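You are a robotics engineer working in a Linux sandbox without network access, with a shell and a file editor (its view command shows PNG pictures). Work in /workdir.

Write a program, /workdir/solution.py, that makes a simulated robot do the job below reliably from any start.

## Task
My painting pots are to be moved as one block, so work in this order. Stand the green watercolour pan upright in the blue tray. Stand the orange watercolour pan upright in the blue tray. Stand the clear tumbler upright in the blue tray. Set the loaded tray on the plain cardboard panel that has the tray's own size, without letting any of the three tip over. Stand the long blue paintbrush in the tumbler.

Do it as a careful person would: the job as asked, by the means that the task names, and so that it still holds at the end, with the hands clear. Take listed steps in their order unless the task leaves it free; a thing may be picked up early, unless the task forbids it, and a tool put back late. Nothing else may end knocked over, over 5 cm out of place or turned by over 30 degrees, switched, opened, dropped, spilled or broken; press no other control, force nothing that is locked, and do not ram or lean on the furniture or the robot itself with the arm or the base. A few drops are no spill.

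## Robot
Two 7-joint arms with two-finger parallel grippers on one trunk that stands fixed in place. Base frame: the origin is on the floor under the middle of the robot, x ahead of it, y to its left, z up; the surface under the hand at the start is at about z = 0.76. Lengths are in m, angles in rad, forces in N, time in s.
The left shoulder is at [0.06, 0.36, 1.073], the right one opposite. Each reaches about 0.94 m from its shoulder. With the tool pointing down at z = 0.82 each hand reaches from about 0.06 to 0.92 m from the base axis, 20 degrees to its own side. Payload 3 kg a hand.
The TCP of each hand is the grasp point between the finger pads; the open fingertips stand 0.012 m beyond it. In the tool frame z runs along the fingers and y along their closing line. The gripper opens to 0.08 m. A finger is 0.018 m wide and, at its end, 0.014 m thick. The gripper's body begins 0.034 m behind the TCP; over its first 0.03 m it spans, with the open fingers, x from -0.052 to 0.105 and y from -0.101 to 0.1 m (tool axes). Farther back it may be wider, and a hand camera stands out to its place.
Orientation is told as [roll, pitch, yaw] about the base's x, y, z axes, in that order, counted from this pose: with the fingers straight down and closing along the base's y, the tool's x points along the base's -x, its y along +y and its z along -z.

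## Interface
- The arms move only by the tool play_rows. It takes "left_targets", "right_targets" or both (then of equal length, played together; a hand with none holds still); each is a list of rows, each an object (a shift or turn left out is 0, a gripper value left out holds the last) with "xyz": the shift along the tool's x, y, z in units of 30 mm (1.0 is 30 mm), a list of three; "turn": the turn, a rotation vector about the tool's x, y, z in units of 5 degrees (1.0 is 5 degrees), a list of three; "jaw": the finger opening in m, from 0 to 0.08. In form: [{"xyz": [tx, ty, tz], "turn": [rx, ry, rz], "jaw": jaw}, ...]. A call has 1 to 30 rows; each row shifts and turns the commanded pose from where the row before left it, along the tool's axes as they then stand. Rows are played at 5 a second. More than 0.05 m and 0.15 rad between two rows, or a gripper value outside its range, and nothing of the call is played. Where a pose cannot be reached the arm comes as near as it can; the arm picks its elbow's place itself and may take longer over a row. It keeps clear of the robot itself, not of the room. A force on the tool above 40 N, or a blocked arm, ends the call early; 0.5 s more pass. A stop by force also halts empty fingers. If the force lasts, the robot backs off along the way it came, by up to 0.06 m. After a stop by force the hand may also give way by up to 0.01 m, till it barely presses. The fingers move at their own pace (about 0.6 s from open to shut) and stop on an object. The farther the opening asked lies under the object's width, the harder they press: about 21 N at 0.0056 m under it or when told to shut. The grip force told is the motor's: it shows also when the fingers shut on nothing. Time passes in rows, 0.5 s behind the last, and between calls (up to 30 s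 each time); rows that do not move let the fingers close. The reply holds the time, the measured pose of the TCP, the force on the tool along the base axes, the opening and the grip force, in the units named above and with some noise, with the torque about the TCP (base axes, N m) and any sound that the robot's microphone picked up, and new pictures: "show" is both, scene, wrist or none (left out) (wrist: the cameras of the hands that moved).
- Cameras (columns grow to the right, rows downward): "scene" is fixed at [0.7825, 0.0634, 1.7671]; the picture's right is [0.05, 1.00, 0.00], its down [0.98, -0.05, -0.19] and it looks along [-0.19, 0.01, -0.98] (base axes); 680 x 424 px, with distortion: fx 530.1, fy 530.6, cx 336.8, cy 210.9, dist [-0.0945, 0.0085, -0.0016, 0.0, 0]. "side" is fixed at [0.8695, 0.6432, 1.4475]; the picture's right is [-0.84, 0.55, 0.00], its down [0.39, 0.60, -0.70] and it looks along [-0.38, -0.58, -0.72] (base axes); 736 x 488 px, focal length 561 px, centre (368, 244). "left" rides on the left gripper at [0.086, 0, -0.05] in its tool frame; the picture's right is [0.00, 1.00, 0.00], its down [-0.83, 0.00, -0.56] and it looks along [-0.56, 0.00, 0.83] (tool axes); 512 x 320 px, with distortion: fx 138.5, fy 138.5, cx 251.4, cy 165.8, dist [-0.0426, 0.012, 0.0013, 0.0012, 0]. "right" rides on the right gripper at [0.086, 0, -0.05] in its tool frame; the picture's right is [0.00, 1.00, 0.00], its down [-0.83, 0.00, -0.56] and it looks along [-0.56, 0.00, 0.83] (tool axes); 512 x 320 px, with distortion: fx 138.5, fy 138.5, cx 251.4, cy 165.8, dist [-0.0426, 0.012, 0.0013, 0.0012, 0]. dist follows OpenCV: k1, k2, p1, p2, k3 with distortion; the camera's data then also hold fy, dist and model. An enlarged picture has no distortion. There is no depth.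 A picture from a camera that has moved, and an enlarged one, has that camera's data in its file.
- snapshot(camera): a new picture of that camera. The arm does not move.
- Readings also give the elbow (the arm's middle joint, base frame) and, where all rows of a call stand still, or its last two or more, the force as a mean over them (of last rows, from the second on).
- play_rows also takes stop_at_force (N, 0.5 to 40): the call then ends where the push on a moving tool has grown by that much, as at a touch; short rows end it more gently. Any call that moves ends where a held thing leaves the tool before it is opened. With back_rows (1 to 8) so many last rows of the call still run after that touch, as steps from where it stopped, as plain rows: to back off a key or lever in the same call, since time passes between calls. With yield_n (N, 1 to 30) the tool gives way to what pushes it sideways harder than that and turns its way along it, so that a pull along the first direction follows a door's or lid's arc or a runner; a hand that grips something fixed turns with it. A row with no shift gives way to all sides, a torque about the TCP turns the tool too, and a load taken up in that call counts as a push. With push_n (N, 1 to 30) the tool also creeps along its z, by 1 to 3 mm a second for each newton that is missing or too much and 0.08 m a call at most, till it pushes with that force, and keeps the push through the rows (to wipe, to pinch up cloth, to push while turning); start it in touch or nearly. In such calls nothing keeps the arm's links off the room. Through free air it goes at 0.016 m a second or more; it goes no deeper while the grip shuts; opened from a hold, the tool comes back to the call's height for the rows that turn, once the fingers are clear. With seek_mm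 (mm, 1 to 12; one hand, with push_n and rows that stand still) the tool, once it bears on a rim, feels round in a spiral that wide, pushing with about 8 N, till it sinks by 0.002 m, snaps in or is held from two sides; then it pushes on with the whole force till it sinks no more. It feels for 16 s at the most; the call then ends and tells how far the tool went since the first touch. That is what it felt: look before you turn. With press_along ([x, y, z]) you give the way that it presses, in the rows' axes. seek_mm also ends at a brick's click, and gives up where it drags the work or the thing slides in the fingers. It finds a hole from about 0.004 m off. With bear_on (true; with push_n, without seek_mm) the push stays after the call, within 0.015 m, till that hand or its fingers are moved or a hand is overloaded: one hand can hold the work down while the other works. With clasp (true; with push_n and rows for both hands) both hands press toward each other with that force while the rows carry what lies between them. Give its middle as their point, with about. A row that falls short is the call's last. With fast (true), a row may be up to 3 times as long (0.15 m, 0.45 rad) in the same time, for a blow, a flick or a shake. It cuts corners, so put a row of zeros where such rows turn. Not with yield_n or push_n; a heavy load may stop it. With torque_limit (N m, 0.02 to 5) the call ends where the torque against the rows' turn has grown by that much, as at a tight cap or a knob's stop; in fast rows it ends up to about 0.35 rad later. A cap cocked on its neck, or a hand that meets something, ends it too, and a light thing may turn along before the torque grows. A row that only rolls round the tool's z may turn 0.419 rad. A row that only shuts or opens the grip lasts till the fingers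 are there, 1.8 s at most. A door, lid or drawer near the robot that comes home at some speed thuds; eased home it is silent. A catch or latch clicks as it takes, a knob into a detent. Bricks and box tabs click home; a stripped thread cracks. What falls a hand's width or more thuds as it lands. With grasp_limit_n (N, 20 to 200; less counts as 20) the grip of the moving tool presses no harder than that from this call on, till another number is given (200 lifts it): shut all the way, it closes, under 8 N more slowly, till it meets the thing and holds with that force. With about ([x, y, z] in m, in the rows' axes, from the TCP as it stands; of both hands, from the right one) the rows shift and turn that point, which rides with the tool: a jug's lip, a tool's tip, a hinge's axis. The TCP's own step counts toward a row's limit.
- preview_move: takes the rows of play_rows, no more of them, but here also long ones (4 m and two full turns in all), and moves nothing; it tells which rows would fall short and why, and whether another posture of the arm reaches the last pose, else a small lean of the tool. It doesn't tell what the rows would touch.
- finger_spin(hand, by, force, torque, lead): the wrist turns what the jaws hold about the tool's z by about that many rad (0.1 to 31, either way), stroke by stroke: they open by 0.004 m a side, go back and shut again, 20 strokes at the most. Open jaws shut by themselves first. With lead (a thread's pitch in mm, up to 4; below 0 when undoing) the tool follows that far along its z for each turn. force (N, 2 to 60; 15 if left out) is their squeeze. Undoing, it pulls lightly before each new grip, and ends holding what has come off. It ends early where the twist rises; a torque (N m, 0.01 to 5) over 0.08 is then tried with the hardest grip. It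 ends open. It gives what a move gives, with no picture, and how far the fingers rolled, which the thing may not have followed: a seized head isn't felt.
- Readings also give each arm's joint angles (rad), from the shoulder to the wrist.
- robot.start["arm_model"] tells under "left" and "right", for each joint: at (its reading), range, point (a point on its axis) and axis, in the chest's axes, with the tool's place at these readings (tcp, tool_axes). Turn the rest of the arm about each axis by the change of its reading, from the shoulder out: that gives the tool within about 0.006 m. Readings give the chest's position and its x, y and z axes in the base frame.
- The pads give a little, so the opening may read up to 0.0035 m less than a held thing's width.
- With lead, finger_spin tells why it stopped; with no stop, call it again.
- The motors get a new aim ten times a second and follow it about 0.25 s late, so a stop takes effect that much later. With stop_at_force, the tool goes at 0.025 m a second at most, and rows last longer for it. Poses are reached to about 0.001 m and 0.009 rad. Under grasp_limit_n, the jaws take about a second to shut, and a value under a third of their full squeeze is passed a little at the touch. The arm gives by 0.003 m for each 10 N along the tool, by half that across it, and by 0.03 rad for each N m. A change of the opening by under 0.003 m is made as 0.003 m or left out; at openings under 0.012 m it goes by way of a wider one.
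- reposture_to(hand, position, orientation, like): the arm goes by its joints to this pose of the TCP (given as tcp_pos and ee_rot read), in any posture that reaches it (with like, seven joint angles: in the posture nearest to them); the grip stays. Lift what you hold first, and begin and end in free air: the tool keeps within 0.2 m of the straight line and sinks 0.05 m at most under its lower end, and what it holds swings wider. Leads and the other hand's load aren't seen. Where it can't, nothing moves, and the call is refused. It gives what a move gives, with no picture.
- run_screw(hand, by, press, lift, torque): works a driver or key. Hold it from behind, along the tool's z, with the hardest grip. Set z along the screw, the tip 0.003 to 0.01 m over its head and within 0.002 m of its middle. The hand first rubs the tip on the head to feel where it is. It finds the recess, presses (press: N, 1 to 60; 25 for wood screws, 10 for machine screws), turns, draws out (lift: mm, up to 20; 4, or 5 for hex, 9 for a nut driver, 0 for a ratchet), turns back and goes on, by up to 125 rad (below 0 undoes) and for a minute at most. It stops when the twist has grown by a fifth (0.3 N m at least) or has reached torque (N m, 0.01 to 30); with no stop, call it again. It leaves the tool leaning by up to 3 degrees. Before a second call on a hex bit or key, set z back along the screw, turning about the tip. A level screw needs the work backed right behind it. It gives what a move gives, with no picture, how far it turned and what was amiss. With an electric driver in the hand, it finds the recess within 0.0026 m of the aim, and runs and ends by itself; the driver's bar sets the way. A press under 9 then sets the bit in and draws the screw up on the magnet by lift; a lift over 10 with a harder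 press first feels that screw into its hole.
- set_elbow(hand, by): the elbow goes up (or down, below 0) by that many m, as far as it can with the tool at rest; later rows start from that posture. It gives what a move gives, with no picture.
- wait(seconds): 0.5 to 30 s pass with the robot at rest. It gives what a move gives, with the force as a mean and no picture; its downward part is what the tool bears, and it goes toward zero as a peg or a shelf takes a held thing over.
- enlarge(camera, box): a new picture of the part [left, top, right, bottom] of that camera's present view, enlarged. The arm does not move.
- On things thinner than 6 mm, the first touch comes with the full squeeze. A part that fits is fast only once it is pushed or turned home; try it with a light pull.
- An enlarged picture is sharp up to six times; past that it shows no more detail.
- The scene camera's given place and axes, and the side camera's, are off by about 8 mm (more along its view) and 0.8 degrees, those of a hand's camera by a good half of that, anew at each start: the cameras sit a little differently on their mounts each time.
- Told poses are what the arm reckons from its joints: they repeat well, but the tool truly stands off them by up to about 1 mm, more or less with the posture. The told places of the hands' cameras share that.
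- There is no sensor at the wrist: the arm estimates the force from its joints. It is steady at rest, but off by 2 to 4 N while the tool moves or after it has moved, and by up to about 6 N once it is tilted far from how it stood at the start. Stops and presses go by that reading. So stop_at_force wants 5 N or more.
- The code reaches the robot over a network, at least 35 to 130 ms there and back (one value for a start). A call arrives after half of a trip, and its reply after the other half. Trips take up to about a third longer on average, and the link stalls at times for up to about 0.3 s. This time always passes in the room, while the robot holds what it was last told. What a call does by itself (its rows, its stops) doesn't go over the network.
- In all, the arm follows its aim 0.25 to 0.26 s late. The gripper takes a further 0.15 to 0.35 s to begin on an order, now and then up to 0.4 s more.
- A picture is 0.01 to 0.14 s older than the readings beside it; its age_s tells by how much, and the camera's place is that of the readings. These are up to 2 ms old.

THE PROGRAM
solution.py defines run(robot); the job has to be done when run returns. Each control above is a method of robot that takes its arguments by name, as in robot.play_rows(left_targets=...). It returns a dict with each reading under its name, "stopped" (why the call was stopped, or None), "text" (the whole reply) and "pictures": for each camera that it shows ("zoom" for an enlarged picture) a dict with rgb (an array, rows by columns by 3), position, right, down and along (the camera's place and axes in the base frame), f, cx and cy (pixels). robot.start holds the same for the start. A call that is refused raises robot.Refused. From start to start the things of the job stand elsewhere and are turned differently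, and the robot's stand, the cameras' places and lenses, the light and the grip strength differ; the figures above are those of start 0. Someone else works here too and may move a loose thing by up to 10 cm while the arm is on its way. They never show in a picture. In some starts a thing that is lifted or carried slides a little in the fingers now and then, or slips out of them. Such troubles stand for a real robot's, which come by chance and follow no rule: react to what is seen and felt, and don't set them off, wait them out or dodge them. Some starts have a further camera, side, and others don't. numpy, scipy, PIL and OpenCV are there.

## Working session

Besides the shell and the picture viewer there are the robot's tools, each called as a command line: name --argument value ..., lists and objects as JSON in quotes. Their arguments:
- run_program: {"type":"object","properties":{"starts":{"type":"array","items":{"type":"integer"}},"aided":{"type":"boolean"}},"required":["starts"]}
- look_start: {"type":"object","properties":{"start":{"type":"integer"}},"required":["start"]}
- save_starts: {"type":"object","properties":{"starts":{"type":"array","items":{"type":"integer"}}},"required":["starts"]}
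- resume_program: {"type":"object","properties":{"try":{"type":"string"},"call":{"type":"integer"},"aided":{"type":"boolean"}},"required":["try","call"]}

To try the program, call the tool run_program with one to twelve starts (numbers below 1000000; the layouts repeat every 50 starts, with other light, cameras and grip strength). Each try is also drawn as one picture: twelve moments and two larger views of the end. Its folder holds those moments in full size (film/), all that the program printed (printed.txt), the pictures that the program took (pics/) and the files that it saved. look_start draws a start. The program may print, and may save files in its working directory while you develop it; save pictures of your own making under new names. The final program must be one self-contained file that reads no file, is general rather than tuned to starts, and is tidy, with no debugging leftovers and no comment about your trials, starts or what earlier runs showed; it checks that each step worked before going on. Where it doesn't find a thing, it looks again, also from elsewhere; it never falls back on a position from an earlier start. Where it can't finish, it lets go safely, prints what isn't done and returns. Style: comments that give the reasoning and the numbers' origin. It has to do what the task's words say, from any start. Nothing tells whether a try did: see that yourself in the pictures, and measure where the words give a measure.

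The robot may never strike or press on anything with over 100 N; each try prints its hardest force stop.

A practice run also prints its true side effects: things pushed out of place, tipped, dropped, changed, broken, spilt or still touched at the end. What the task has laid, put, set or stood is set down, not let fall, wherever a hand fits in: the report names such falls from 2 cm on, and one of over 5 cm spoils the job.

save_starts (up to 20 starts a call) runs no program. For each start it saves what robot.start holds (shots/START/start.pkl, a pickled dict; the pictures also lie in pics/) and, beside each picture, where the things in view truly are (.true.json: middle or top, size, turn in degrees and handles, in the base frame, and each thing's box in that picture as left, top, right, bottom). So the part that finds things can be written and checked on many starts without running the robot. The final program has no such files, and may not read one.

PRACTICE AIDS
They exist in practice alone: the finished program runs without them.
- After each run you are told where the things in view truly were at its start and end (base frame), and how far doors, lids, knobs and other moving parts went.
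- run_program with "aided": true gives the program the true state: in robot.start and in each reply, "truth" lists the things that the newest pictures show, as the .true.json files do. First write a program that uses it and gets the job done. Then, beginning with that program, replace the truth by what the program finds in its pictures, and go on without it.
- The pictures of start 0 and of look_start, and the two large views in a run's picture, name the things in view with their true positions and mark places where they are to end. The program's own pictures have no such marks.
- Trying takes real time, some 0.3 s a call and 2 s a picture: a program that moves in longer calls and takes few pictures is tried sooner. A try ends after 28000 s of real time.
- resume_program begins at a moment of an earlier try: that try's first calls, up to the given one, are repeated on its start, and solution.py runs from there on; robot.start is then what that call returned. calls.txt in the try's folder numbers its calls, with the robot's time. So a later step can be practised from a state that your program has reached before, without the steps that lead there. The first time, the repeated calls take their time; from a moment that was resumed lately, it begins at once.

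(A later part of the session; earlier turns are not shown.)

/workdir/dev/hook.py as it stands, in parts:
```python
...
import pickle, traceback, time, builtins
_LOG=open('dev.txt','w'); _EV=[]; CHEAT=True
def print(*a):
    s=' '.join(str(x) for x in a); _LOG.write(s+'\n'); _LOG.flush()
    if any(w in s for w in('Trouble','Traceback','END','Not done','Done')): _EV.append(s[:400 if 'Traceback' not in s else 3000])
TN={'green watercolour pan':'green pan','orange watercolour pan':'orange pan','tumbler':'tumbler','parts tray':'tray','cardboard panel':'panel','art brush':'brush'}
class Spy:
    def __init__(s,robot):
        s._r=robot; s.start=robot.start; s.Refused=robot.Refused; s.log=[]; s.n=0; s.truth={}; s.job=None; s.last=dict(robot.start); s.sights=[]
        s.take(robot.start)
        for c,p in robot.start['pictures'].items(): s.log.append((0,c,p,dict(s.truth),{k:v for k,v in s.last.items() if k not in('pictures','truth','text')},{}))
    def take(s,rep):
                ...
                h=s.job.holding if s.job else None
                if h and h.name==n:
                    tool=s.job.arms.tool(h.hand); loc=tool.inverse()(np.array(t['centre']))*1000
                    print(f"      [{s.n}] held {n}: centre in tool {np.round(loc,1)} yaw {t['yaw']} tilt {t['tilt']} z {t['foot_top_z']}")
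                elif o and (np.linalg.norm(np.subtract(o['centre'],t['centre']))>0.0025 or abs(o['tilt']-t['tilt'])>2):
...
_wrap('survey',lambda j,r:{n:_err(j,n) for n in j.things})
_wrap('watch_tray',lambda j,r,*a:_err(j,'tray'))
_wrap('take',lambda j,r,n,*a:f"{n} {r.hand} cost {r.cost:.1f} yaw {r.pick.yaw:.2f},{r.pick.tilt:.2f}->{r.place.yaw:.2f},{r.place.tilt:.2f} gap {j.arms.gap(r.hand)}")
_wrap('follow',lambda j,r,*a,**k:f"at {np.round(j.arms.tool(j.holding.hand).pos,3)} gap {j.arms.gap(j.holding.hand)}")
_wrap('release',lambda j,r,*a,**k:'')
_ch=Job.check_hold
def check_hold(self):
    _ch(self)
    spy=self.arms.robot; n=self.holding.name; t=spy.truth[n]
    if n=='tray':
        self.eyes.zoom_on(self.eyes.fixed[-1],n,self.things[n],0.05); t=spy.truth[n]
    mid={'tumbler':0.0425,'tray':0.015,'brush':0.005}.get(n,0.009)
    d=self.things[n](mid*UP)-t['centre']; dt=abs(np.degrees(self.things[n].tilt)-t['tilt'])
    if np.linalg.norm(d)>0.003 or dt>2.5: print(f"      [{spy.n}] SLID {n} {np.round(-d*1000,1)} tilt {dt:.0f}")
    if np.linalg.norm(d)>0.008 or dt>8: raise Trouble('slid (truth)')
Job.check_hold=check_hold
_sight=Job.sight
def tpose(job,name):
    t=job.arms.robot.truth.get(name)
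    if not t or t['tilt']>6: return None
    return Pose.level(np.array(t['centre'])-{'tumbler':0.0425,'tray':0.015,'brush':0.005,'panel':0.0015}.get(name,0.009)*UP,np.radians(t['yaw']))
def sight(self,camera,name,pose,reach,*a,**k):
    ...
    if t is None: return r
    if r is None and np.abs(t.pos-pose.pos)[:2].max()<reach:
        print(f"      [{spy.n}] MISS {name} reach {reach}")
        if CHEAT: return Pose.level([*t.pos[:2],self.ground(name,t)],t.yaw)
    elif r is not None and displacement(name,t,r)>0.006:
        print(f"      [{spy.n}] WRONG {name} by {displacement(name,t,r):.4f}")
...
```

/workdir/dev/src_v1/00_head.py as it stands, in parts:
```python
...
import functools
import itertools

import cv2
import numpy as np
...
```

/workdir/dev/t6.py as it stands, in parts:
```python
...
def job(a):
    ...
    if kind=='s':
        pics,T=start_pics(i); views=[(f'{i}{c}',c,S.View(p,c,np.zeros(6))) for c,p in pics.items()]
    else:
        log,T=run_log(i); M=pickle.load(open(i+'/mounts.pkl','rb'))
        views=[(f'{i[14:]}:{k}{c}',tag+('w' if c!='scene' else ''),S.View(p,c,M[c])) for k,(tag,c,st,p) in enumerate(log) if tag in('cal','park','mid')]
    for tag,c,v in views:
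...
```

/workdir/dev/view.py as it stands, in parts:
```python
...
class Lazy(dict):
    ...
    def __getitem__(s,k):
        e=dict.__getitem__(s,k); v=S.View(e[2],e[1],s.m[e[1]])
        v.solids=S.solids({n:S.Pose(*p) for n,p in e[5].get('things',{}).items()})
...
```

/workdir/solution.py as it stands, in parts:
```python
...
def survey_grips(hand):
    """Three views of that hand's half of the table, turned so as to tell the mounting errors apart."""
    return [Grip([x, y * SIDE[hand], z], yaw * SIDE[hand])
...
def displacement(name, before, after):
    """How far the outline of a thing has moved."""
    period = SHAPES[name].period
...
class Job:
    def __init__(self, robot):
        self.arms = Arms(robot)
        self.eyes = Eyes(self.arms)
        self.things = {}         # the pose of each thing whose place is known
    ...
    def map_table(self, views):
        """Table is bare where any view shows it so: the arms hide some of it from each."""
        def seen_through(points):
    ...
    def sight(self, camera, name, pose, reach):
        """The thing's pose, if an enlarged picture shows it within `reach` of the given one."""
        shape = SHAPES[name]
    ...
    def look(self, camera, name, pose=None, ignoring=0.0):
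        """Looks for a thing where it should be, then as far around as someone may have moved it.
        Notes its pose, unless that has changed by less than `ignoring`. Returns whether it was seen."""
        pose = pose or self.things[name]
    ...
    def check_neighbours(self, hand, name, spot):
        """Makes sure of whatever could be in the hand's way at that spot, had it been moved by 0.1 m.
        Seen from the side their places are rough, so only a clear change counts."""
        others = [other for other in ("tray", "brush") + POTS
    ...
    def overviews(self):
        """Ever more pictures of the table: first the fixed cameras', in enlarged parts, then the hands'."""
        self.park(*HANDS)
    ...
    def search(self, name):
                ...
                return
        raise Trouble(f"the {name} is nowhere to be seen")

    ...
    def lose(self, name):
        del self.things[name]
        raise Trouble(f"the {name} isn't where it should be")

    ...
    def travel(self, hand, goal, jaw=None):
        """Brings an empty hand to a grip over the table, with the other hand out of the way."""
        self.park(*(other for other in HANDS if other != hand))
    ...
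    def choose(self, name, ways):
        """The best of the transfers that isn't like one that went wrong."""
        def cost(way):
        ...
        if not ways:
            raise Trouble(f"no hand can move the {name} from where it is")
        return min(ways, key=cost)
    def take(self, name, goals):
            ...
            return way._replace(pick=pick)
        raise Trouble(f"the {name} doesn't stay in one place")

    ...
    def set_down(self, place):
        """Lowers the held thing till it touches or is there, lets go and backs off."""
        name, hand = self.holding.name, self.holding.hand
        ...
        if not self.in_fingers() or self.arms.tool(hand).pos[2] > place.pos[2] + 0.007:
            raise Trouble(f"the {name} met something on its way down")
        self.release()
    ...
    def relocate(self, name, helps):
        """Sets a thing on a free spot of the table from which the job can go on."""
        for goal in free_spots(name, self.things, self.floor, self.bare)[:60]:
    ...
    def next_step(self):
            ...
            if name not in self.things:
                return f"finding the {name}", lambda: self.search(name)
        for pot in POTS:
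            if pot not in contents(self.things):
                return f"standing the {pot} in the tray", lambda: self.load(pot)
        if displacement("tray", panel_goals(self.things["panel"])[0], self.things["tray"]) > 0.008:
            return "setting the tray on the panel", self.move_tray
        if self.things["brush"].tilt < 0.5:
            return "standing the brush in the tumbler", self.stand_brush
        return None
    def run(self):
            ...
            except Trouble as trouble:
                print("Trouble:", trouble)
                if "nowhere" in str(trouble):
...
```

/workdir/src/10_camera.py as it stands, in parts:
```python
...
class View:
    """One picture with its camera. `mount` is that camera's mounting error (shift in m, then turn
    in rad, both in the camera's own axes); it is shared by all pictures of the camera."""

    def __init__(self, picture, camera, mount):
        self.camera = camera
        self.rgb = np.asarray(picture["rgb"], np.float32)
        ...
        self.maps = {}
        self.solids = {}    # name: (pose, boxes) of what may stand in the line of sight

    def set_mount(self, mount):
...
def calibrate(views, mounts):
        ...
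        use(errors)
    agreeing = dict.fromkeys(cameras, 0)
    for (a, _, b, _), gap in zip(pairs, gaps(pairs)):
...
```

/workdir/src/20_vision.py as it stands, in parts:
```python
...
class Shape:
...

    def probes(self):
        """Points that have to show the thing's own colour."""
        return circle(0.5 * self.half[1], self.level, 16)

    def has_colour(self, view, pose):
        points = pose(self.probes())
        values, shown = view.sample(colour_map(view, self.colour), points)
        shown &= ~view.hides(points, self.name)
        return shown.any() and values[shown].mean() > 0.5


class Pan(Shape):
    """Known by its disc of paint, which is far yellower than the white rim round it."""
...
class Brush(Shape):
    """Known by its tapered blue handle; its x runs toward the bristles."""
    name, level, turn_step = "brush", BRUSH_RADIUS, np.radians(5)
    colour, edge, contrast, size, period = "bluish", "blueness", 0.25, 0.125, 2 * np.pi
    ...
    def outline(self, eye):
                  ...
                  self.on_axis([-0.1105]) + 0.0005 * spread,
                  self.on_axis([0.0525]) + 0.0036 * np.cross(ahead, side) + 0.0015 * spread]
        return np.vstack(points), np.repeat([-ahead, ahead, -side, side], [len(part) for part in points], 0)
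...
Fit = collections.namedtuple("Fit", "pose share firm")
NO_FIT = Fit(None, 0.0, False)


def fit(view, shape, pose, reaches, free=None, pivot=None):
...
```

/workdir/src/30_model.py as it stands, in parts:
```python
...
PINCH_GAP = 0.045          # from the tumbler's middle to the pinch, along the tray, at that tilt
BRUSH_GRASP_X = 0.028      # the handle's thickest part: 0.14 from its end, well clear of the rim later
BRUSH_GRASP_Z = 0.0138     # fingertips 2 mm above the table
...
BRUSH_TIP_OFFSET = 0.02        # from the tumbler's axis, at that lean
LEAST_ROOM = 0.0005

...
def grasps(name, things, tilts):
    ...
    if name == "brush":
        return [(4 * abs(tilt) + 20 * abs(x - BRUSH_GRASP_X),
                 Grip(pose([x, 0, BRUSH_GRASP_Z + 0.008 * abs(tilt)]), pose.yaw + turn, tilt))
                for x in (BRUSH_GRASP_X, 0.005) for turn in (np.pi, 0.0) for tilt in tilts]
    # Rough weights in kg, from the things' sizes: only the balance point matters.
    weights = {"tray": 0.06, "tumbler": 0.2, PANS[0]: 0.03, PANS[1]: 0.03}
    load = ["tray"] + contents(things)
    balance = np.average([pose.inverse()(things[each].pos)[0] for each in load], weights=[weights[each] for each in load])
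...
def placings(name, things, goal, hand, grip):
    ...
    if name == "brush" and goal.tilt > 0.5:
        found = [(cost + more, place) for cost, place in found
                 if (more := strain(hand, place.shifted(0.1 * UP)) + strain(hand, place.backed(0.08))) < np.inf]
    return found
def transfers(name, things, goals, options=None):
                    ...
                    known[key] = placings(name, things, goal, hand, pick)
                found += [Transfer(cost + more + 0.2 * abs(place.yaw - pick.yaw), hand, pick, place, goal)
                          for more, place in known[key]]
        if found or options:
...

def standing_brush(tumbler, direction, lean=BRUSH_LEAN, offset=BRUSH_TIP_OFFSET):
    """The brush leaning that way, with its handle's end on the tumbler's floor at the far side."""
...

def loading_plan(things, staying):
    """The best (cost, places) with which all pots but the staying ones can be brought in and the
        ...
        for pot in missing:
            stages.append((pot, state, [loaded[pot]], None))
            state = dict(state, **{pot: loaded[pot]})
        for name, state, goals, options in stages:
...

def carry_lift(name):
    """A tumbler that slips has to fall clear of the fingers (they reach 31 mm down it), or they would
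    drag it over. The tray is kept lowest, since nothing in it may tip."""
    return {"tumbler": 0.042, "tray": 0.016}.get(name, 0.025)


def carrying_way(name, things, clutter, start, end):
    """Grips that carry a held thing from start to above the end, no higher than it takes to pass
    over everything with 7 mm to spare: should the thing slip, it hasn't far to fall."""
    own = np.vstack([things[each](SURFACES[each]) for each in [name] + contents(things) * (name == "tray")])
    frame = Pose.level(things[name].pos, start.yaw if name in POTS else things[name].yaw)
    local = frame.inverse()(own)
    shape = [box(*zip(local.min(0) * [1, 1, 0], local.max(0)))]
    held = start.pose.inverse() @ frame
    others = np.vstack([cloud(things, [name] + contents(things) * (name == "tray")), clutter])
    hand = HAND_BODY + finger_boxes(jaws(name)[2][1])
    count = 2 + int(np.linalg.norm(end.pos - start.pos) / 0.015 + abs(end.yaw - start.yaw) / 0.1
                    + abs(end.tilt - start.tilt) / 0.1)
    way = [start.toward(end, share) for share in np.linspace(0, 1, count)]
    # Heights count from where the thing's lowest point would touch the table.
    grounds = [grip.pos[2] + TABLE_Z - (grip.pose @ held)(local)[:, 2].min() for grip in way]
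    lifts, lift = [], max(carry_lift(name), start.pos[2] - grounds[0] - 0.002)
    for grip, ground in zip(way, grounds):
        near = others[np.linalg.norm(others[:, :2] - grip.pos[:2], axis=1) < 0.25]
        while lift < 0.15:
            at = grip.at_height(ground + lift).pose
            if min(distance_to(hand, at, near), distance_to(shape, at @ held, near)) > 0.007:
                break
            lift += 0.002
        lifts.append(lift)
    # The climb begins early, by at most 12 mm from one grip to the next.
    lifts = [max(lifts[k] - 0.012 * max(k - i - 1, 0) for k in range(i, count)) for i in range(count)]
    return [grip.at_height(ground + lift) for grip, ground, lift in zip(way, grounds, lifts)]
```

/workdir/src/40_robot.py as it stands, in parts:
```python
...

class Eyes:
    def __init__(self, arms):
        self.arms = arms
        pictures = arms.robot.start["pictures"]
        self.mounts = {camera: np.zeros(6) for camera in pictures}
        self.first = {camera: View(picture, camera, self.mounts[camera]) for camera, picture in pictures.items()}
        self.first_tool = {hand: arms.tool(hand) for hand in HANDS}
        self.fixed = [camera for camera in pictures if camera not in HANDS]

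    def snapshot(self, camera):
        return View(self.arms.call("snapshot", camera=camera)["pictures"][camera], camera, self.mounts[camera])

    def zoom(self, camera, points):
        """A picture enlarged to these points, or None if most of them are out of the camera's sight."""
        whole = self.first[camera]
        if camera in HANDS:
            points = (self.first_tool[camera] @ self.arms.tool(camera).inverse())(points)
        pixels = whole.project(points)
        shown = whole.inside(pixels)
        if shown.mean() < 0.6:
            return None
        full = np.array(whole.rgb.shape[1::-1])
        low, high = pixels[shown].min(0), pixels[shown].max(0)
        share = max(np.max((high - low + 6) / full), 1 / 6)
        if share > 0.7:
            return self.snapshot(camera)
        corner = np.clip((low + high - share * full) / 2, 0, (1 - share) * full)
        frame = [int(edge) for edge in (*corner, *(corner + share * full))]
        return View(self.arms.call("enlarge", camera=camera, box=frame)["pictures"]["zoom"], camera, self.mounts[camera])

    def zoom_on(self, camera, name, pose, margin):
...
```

View /workdir/dev/v.png

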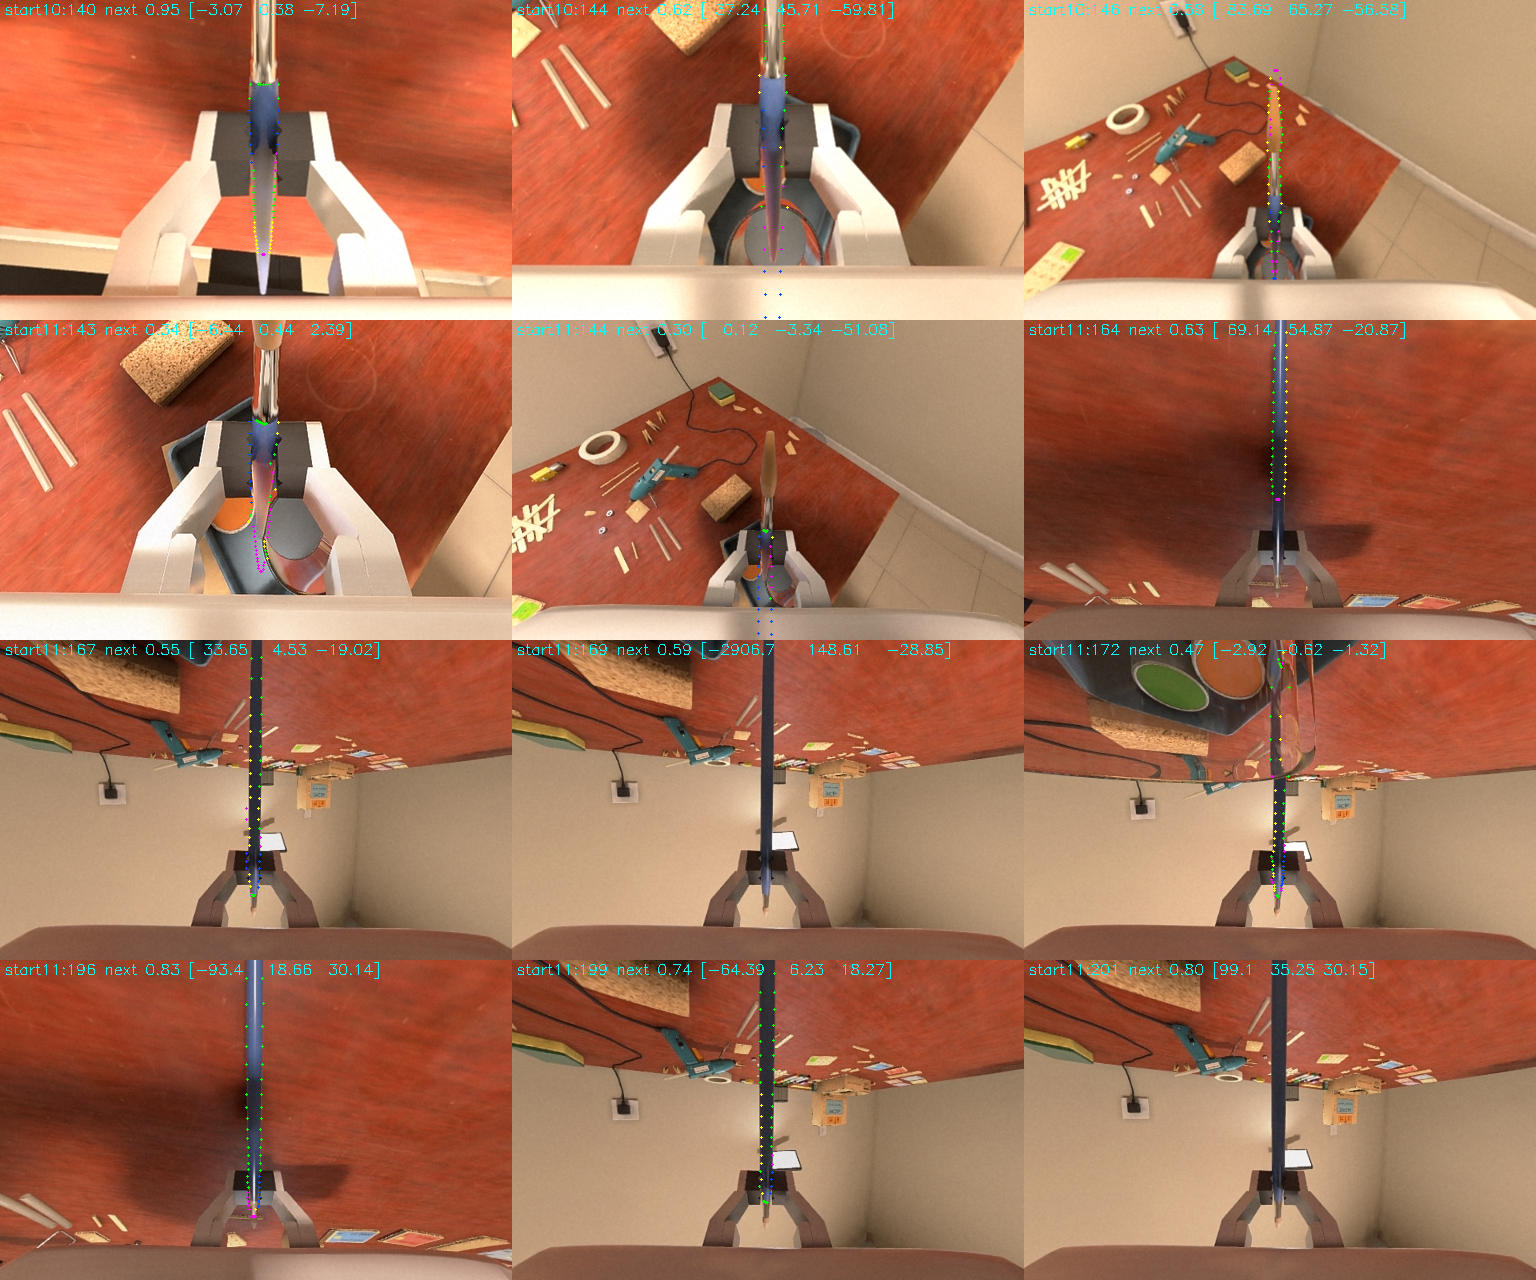

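```bash
cd /workdir; cat > dev/t12.py <<'E'
import sys; sys.path.insert(0,'dev')
from view import *; import os
sh=S.SHAPES['brush']; ims=[]
def border(v,pose):
    x=np.arange(0.025,0.08,0.00025); eye=pose.inverse()(v.pos)
    pts=sh.on_axis(x)[None]+np.array([-0.002,-0.001,0,0.001,0.002])[:,None,None]*[0,1,0]+0.0036*S.UP
    b=np.median(v.sample(S.colour_map(v,'blueness'),pose(pts))[0],0)
    st=np.convolve(b,np.r_[-np.ones(16),np.ones(16)]/16,'valid'); k=st.argmax()
    return x[k+16]-0.0525,st[k]
def wedge(v,tool,rel,shift):
    x=np.linspace(-0.109,-0.03,40); r=np.interp(x,*sh.profile)
    img=np.log(cv2.GaussianBlur(v.rgb,(0,0),0.8)+10)
    A=np.radians(np.arange(-16,16.1,0.5)); Y=np.arange(-0.002,0.0021,0.00025); sc=np.zeros((len(A),len(Y)))
    for i,a in enumerate(A):
        pose=tool@S.Pose([0,0,0.009],S.about_y(a))@S.Pose([0,0,-0.009],np.eye(3))@rel
        ax=pose(sh.on_axis(x+shift)); yy=tool.axes[:,1]
        off=Y[:,None,None,None]+np.array([1,-1])[:,None,None]*(r+np.array([-0.0005,0.0005])[:,None])   # Y,side,inout,n
        P=ax+off[...,None]*yy
        c,shown=v.sample(img,P); shown=shown.all(2)&~v.hides(ax,'brush')
        e=np.minimum(np.linalg.norm(c[:,:,0]-c[:,:,1],axis=-1),0.25)*shown
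        sc[i]=e.min(1).mean(-1)
    i,j=np.unravel_index(sc.argmax(),sc.shape); far=sc[np.abs(A-A[i])>np.radians(3.5)].max()
    return np.degrees(A[i]),Y[j]*1000,sc[i,j],far
if __name__=='__main__':
  for d in sorted(glob.glob('runs/'+sys.argv[1])):
    V=views(d[5:]); out=[]
    for n in V:
        e=V.entry(n); h=e[5].get('holding')
        if not h or h[0]!='brush' or e[1]!=h[1] or h[3][0,0]<0.5: continue
        v,_=V[n]; tool=tool_of(e,h[1]); rel=S.Pose(h[2],h[3]); rel.pos[1]=0; rel.axes=np.diag([1.,-1,-1])
        b,s=border(v,tool@rel); w=wedge(v,tool,rel,0)
        out.append(f'{n}{"z" if v.focal[0]>150 else " "}: {b*1000:.1f} ({s:.1f}) {w[0]:.1f}d y{w[1]:.1f} {w[2]:.2f}/{w[3]:.2f}')
    print(d[-7:],' | '.join(out))
E
python3 dev/t12.py '010_*'
```

```text
start10 138z: 1.5 (0.6) 1.5d y-1.2 0.25/0.16 | 140z: 1.0 (0.6) 2.0d y-1.0 0.25/0.17 | 144z: 2.0 (0.6) 4.0d y-1.0 0.21/0.19 | 146 : 2.5 (0.5) 3.5d y-1.0 0.13/0.12 | 149 : 2.0 (0.5) 1.0d y-0.8 0.18/0.12
start11 139z: -3.2 (0.7) 1.0d y-1.0 0.25/0.22 | 141z: -3.5 (0.7) 1.5d y-1.5 0.23/0.19 | 143z: -9.5 (0.7) 10.5d y-1.2 0.17/0.10 | 144 : -9.2 (0.6) 12.5d y-0.2 0.11/0.09
start12 
_start3 143z: 2.3 (0.7) 1.0d y-1.0 0.25/0.22 | 145z: 2.3 (0.7) 1.0d y-1.0 0.25/0.21 | 148z: 2.5 (0.6) 0.5d y-0.2 0.25/0.16 | 150 : 2.8 (0.5) 0.5d y-0.2 0.11/0.08 | 153 : 2.5 (0.6) 1.5d y-0.5 0.24/0.16
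_start4 141z: 0.5 (0.5) 0.5d y-0.5 0.25/0.22 | 143z: 0.3 (0.6) 0.5d y-0.2 0.25/0.22 | 146z: 1.0 (0.6) 0.5d y-0.2 0.25/0.17 | 148 : 1.0 (0.5) 0.5d y0.3 0.15/0.10 | 151 : 1.5 (0.6) 1.5d y-0.2 0.21/0.13
_start5 141z: 0.5 (0.7) 0.5d y0.5 0.25/0.18 | 143z: 0.0 (0.7) 0.5d y0.3 0.25/0.13 | 146z: 0.8 (0.6) 1.0d y0.0 0.25/0.18 | 148 : 1.5 (0.5) 0.5d y0.3 0.19/0.12 | 151 : 1.0 (0.6) 1.5d y0.0 0.25/0.15
_start6 145z: -2.7 (0.5) 0.5d y-0.2 0.25/0.20 | 147z: -2.7 (0.5) 0.5d y-0.2 0.25/0.19 | 151z: -1.5 (0.8) 1.0d y-0.2 0.25/0.12 | 153 : -1.2 (0.5) 0.5d y0.0 0.22/0.13 | 156 : -1.2 (0.3) 2.0d y0.0 0.24/0.14
_start7 154z: 1.8 (0.6) 0.5d y-0.5 0.25/0.22 | 156z: -5.5 (0.6) 12.5d y0.5 0.25/0.06 | 157 : 22.3 (0.5) 12.5d y1.3 0.24/0.11 | 173z: 0.3 (0.6) 1.0d y-1.0 0.25/0.23 | 175z: 0.0 (0.6) 1.0d y-0.5 0.25/0.22 | 178z: 0.8 (0.6) 1.0d y-0.5 0.25/0.20 | 180 : 0.8 (0.6) 8.0d y1.3 0.12/0.12 | 183 : 0.5 (0.6) 2.5d y0.0 0.22/0.16
_start8 145z: 2.5 (0.6) 1.0d y0.3 0.25/0.22 | 147z: 2.3 (0.6) 1.0d y0.0 0.25/0.21 | 151z: 3.0 (0.6) 1.0d y0.3 0.25/0.13 | 153 : 3.3 (0.5) 0.0d y0.5 0.16/0.11 | 156 : 2.8 (0.5) 1.5d y0.7 0.23/0.14
_start9 224z: 1.0 (0.5) 3.5d y0.7 0.24/0.19 | 227z: 1.0 (0.6) 3.0d y0.3 0.20/0.18 | 230z: 2.3 (0.5) 1.5d y0.5 0.24/0.21 | 232 : 1.5 (0.5) 15.0d y1.3 0.10/0.10 | 235 : 1.5 (0.5) 2.0d y0.3 0.12/0.11
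```

```bash
cd /workdir; python3 dev/view.py 3 010_start10:149,152 010_start3:153,156 010_start4:151,154 010_start5:154 010_start6:159 010_start9:238
```

```text
(no output)
```

View /workdir/dev/v.png

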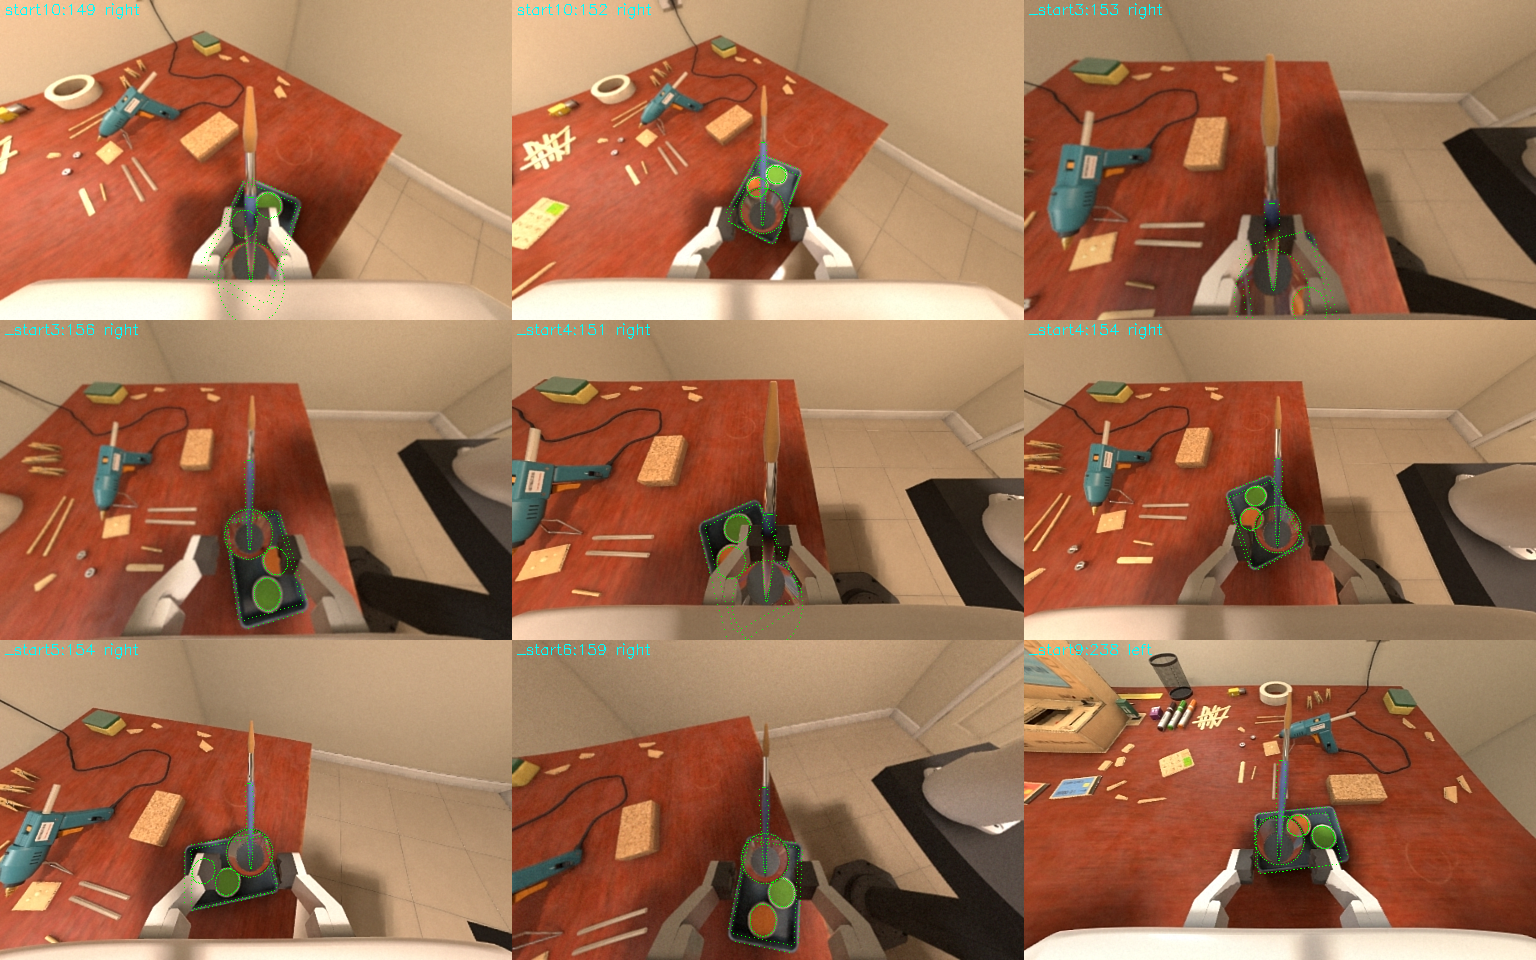

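```bash
cd /workdir; python3 - <<'E'
p='src/20_vision.py'; s=open(p).read()
s=s.replace('''    def probes(self):
        return self.on_axis(np.linspace(-0.07, 0.045, 16))
''','''    def probes(self):
        return self.on_axis(np.linspace(-0.07, 0.045, 16))

    def border(self, view, pose):
        """How far toward the bristles the blue ends from where it should, and how sharply. Seen from
        the holding hand the tail mirrors the room, but this border stays plain."""
        x = np.arange(-0.025, 0.025, 0.00025)
        lines = self.on_axis(self.ferrule + x) + 0.0036 * UP + np.linspace(-0.002, 0.002, 5)[:, None, None] * [0, 1, 0]
        blue = np.median(view.sample(colour_map(view, "blueness"), pose(lines))[0], 0)
        drop = np.convolve(blue, np.repeat([-1, 1], 16) / 16, "valid")
        return x[drop.argmax() + 16], drop.max()
''')
s=s.replace('name, level, turn_step = "brush", BRUSH_RADIUS, np.radians(5)','name, level, turn_step, ferrule = "brush", BRUSH_RADIUS, np.radians(5), 0.0525')
s=s.replace('self.on_axis([0.0525])','self.on_axis([self.ferrule])')
open(p,'w').write(s)

p='src/40_robot.py'; s=open(p).read()
a=s.index('class Eyes')
s=s[:a]+'''class Eyes:
    """Takes pictures. Each knows what stands in its line of sight: the hand, and the known things."""

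    def __init__(self, arms, things):
        self.arms, self.things = arms, things
        pictures = arms.robot.start["pictures"]
        self.mounts = {camera: np.zeros(6) for camera in pictures}
        self.first = {camera: self.view(camera, picture) for camera, picture in pictures.items()}
        self.first_tool = {hand: arms.tool(hand) for hand in HANDS}
        self.fixed = [camera for camera in pictures if camera not in HANDS]

    def view(self, camera, picture):
        blocking = solids(self.things)
        if camera in HANDS:
            blocking["hand"] = self.arms.tool(camera), HAND_BODY[:2] + finger_boxes(self.arms.gap(camera))
        return View(picture, camera, self.mounts[camera], blocking)

    def snapshot(self, camera):
        return self.view(camera, self.arms.call("snapshot", camera=camera)["pictures"][camera])

    def zoom(self, camera, points):
        """A picture enlarged to these points, or None if most of them are out of the camera's sight."""
        whole = self.first[camera]
        if camera in HANDS:
            points = (self.first_tool[camera] @ self.arms.tool(camera).inverse())(points)
        pixels = whole.project(points)
        shown = whole.inside(pixels)
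        if shown.mean() < 0.5:
            return None
        full = np.array(whole.rgb.shape[1::-1])
        low, high = pixels[shown].min(0), pixels[shown].max(0)
        share = max(np.max((high - low + 6) / full), 1 / 6)
        if share > 0.7:
            return self.snapshot(camera)
        corner = np.clip((low + high - share * full) / 2, 0, (1 - share) * full)
        frame = [int(edge) for edge in (*corner, *(corner + share * full))]
        return self.view(camera, self.arms.call("enlarge", camera=camera, box=frame)["pictures"]["zoom"])

    def zoom_on(self, camera, name, pose, margin):
        outline = pose(SHAPES[name].outline(UP)[0])
        return self.zoom(camera, (outline + circle(margin, 0.0, 8)[:, None]).reshape(-1, 3))

'''
open(p,'w').write(s)
p='src/10_camera.py'; s=open(p).read()
s=s.replace('''it is shared by all pictures of the camera."""

    def __init__(self, picture, camera, mount):
        self.camera = camera''','''it is shared by all pictures of the camera. `solids` has
    the pose and the boxes of whatever may stand in the line of sight, by name."""

    def __init__(self, picture, camera, mount, solids):
        self.camera, self.solids = camera, solids''').replace("        self.solids = {}    # name: (pose, boxes) of what may stand in the line of sight\n","")
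open(p,'w').write(s)

p='src/30_model.py'; s=open(p).read()
a=s.index('BRUSH_GRASP_X ='); b=s.index('LEAST_ROOM =')
s=s[:a]+'''BRUSH_GRASP_X = 0.014      # at its balance point, so that its weight doesn't turn it in the fingers
BRUSH_GRASP_Z = 0.0138     # fingertips 2 mm above the table
BRUSH_TIP = np.array([-BRUSH_HALF, 0, BRUSH_RADIUS])    # the handle's end, in the brush's frame
# Leans, each with the tip's distance from the tumbler's axis: as the brush is let go, which leaves
# 8 mm to the rim and 11 mm to the wall, and as it then comes to rest against both.
BRUSH_LET_GO, BRUSH_AT_REST = (np.radians(25), 0.015), (np.radians(35), 0.026)
'''+s[b:]
s=s.replace('''        return [(4 * abs(tilt) + 20 * abs(x - BRUSH_GRASP_X),
                 Grip(pose([x, 0, BRUSH_GRASP_Z + 0.008 * abs(tilt)]), pose.yaw + turn, tilt))
                for x in (BRUSH_GRASP_X, 0.005) for turn in (np.pi, 0.0) for tilt in tilts]''','''        return [(4 * abs(tilt), Grip(pose([BRUSH_GRASP_X, 0, BRUSH_GRASP_Z + 0.008 * abs(tilt)]), pose.yaw + turn, tilt))
                for turn in (np.pi, 0.0) for tilt in tilts]''')
s=s.replace('''        found = [(cost + more, place) for cost, place in found
                 if (more := strain(hand, place.shifted(0.1 * UP)) + strain(hand, place.backed(0.08))) < np.inf]''','''        # The hand's camera has to be on top, where it sees both the ferrule and the tumbler.
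        stops = [lambda place: place.backed(0.08)] + [lambda place, by=by: place.shifted(by) for by in brush_approach(goal)]
        found = [(cost + more, place) for cost, place in found
                 if place.tilt > 0 and (more := max(strain(hand, stop(place)) for stop in stops)) < np.inf]''')
s=s.replace('''                found += [Transfer(cost + more + 0.2 * abs(place.yaw - pick.yaw), hand, pick, place, goal)
                          for more, place in known[key]]''','''                for more, place in known[key]:
                    turn = place.yaw - pick.yaw
                    end = Pose.level(goal.pos, things[name].yaw + turn) if name in POTS else goal
                    found.append(Transfer(cost + more + 0.2 * abs(turn), hand, pick, place, end))''')
a=s.index('def standing_brush'); b=s.index('def loading_plan')
s=s[:a]+'''def standing_brush(tumbler, direction, lean, offset):
    """The brush leaning that way, with its handle's end 2 mm over the tumbler's floor at the far side."""
    axes = about_z(direction) @ about_y(lean - np.pi / 2)
    tip = tumbler.pos + about_z(direction) @ [-offset, 0, TUMBLER_FLOOR + 0.002]
    return Pose(tip - axes @ BRUSH_TIP, axes)


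def brush_goals(tumbler):
    return [standing_brush(tumbler, direction, *BRUSH_LET_GO) for direction in np.radians(np.arange(0, 360, 15))]


def brush_approach(goal):
    """The brush's stations on the way to its goal, as shifts from it: short of the tumbler, where the
    camera sees that whole; with the tip 25 mm over the middle of its mouth; and 15 mm inside."""
    lean = unit(goal.axes[:, 0] * [1, 1, 0])
    over = BRUSH_LET_GO[1] * lean + (TUMBLER_HEIGHT - TUMBLER_FLOOR + 0.023) * UP
    return over - 0.06 * lean, over, over - 0.04 * UP


'''+s[b:]
s=s.replace('''            stages.append((pot, state, [loaded[pot]], None))
''','''            free = all(np.linalg.norm(state[other].pos - loaded[pot].pos) > radius_of(other) + radius_of(pot) - 0.002
                       for other in POTS if other != pot)
            stages.append((pot, state, [loaded[pot]] if free else [], None))
''')
a=s.index('def carry_lift')
s=s[:a]+'''def carry_lift(name):
    """A tumbler that slips has to fall clear of the fingers (they reach 31 mm down it), or they would
    drag it over. A pan clears the tray's wall. The tray is kept lowest, since nothing in it may tip."""
    return {"tumbler": 0.042, "tray": 0.016, "brush": 0.025}.get(name, 0.038)


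def with_load(name, things):
    return [name] + (contents(things) if name == "tray" else [])


def carrying_way(name, things, clutter, held, start, end):
    """Grips that carry a thing, `held` so in the tool's frame, from start to above the end. They go no
    higher than it takes to pass over everything: should the thing slip, it hasn't far to fall."""
    load = with_load(name, things)
    own = things[name].inverse()(np.vstack([things[each](SURFACES[each]) for each in load]))
    shape = [box(*zip(own.min(0), own.max(0)))]
    others = np.vstack([cloud(things, load), clutter])
    hand = HAND_BODY + finger_boxes(jaws(name)[2][1])
    # The brush's tip swings by 2 mm for each degree that it turns in the fingers.
    spare = 0.022 if name == "brush" else 0.007
    count = 2 + int(np.linalg.norm(end.pos - start.pos) / 0.015 + abs(end.yaw - start.yaw) / 0.1
                    + abs(end.tilt - start.tilt) / 0.1)
    way = [start.toward(end, share) for share in np.linspace(0, 1, count)]
    # Heights count from where the thing's lowest point would touch the table.
    grounds = [grip.pos[2] + TABLE_Z - (grip.pose @ held)(own)[:, 2].min() for grip in way]
    lifts, lift = [], max(carry_lift(name), start.pos[2] - grounds[0] - 0.002)
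    for grip, ground in zip(way, grounds):
        near = others[np.linalg.norm(others[:, :2] - grip.pos[:2], axis=1) < 0.25]
        while lift < 0.15:
            at = grip.at_height(ground + lift).pose
            if distance_to(hand, at, near) > 0.007 and distance_to(shape, at @ held, near) > spare:
                break
            lift += 0.002
        lifts.append(lift)
    lifts[-1] = max(lift, end.pos[2] - grounds[-1])
    # The climb begins early, by at most 12 mm from one grip to the next.
    lifts = [max(lifts[k] - 0.012 * max(k - i - 1, 0) for k in range(i, count)) for i in range(count)]
    return [grip.at_height(ground + lift) for grip, ground, lift in zip(way, grounds, lifts)]


def free_spots(name, things, floor, bare):
    """Poses on bare table with 0.02 m to spare all round, those near to the thing and the middle first."""
    others = cloud(things, with_load(name, things))
    others = np.vstack([others, things["panel"](SURFACES["tray"])])
    free = bare & (cKDTree(others[:, :2]).query(floor[..., :2])[0] > 0.005)
    spare = cv2.distanceTransform(np.pad(free.astype(np.uint8), 1), cv2.DIST_L2, 5)[1:-1, 1:-1] * 0.005
    period = SHAPES[name].period
    spots = []
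    for yaw in np.arange(0, period, np.pi / 6) if period else [0.0]:
        shape = SURFACES[name] @ about_z(yaw).T
        for middle in floor[::6, ::6][spare[::6, ::6] > 0.02]:
            cells = np.round((middle + shape - floor[0, 0])[:, :2] / 0.005).astype(int)
            if spare[tuple(np.clip(cells, 0, np.subtract(spare.shape, 1)).T)].min() > 0.02:
                spots.append(Pose.level(middle, yaw))
    return sorted(spots, key=lambda spot: np.linalg.norm(spot.pos[:2] - [0.58, 0.0])
                  + 0.5 * np.linalg.norm(spot.pos - things[name].pos))

'''
s=s.replace('load = ["tray"] + contents(things)','load = with_load("tray", things)')
open(p,'w').write(s)
E
sed -i 's/S.View(e\[2\],e\[1\],s.m\[e\[1\]\])/S.View(e[2],e[1],s.m[e[1]],{})/' dev/view.py; sed -i 's/np.zeros(6)))/np.zeros(6),{}))/; s/S.View(p,c,M\[c\])/S.View(p,c,M[c],{})/' dev/t6.py
cat > src/50_job.py <<'E'
# ----------------------------------------------------------------------------------------------
# The job
# ----------------------------------------------------------------------------------------------

PARKED = {hand: Grip([0.38, 0.5 * SIDE[hand], 1.05], 0.0) for hand in HANDS}
FINE = (0.006, 0.003, 0.002, 0.002)    # how far a fit looks for edges when the pose is nearly known
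NEAR, FAR = 0.015, 0.12                # how far off a thing is looked for: by my error, or if moved
MOVED = 0.005                          # a thing that is off by more than this calls for a new plan
ON_PANEL = 0.008                       # the tray's corners may be that far off the panel's


def survey_grips(hand):
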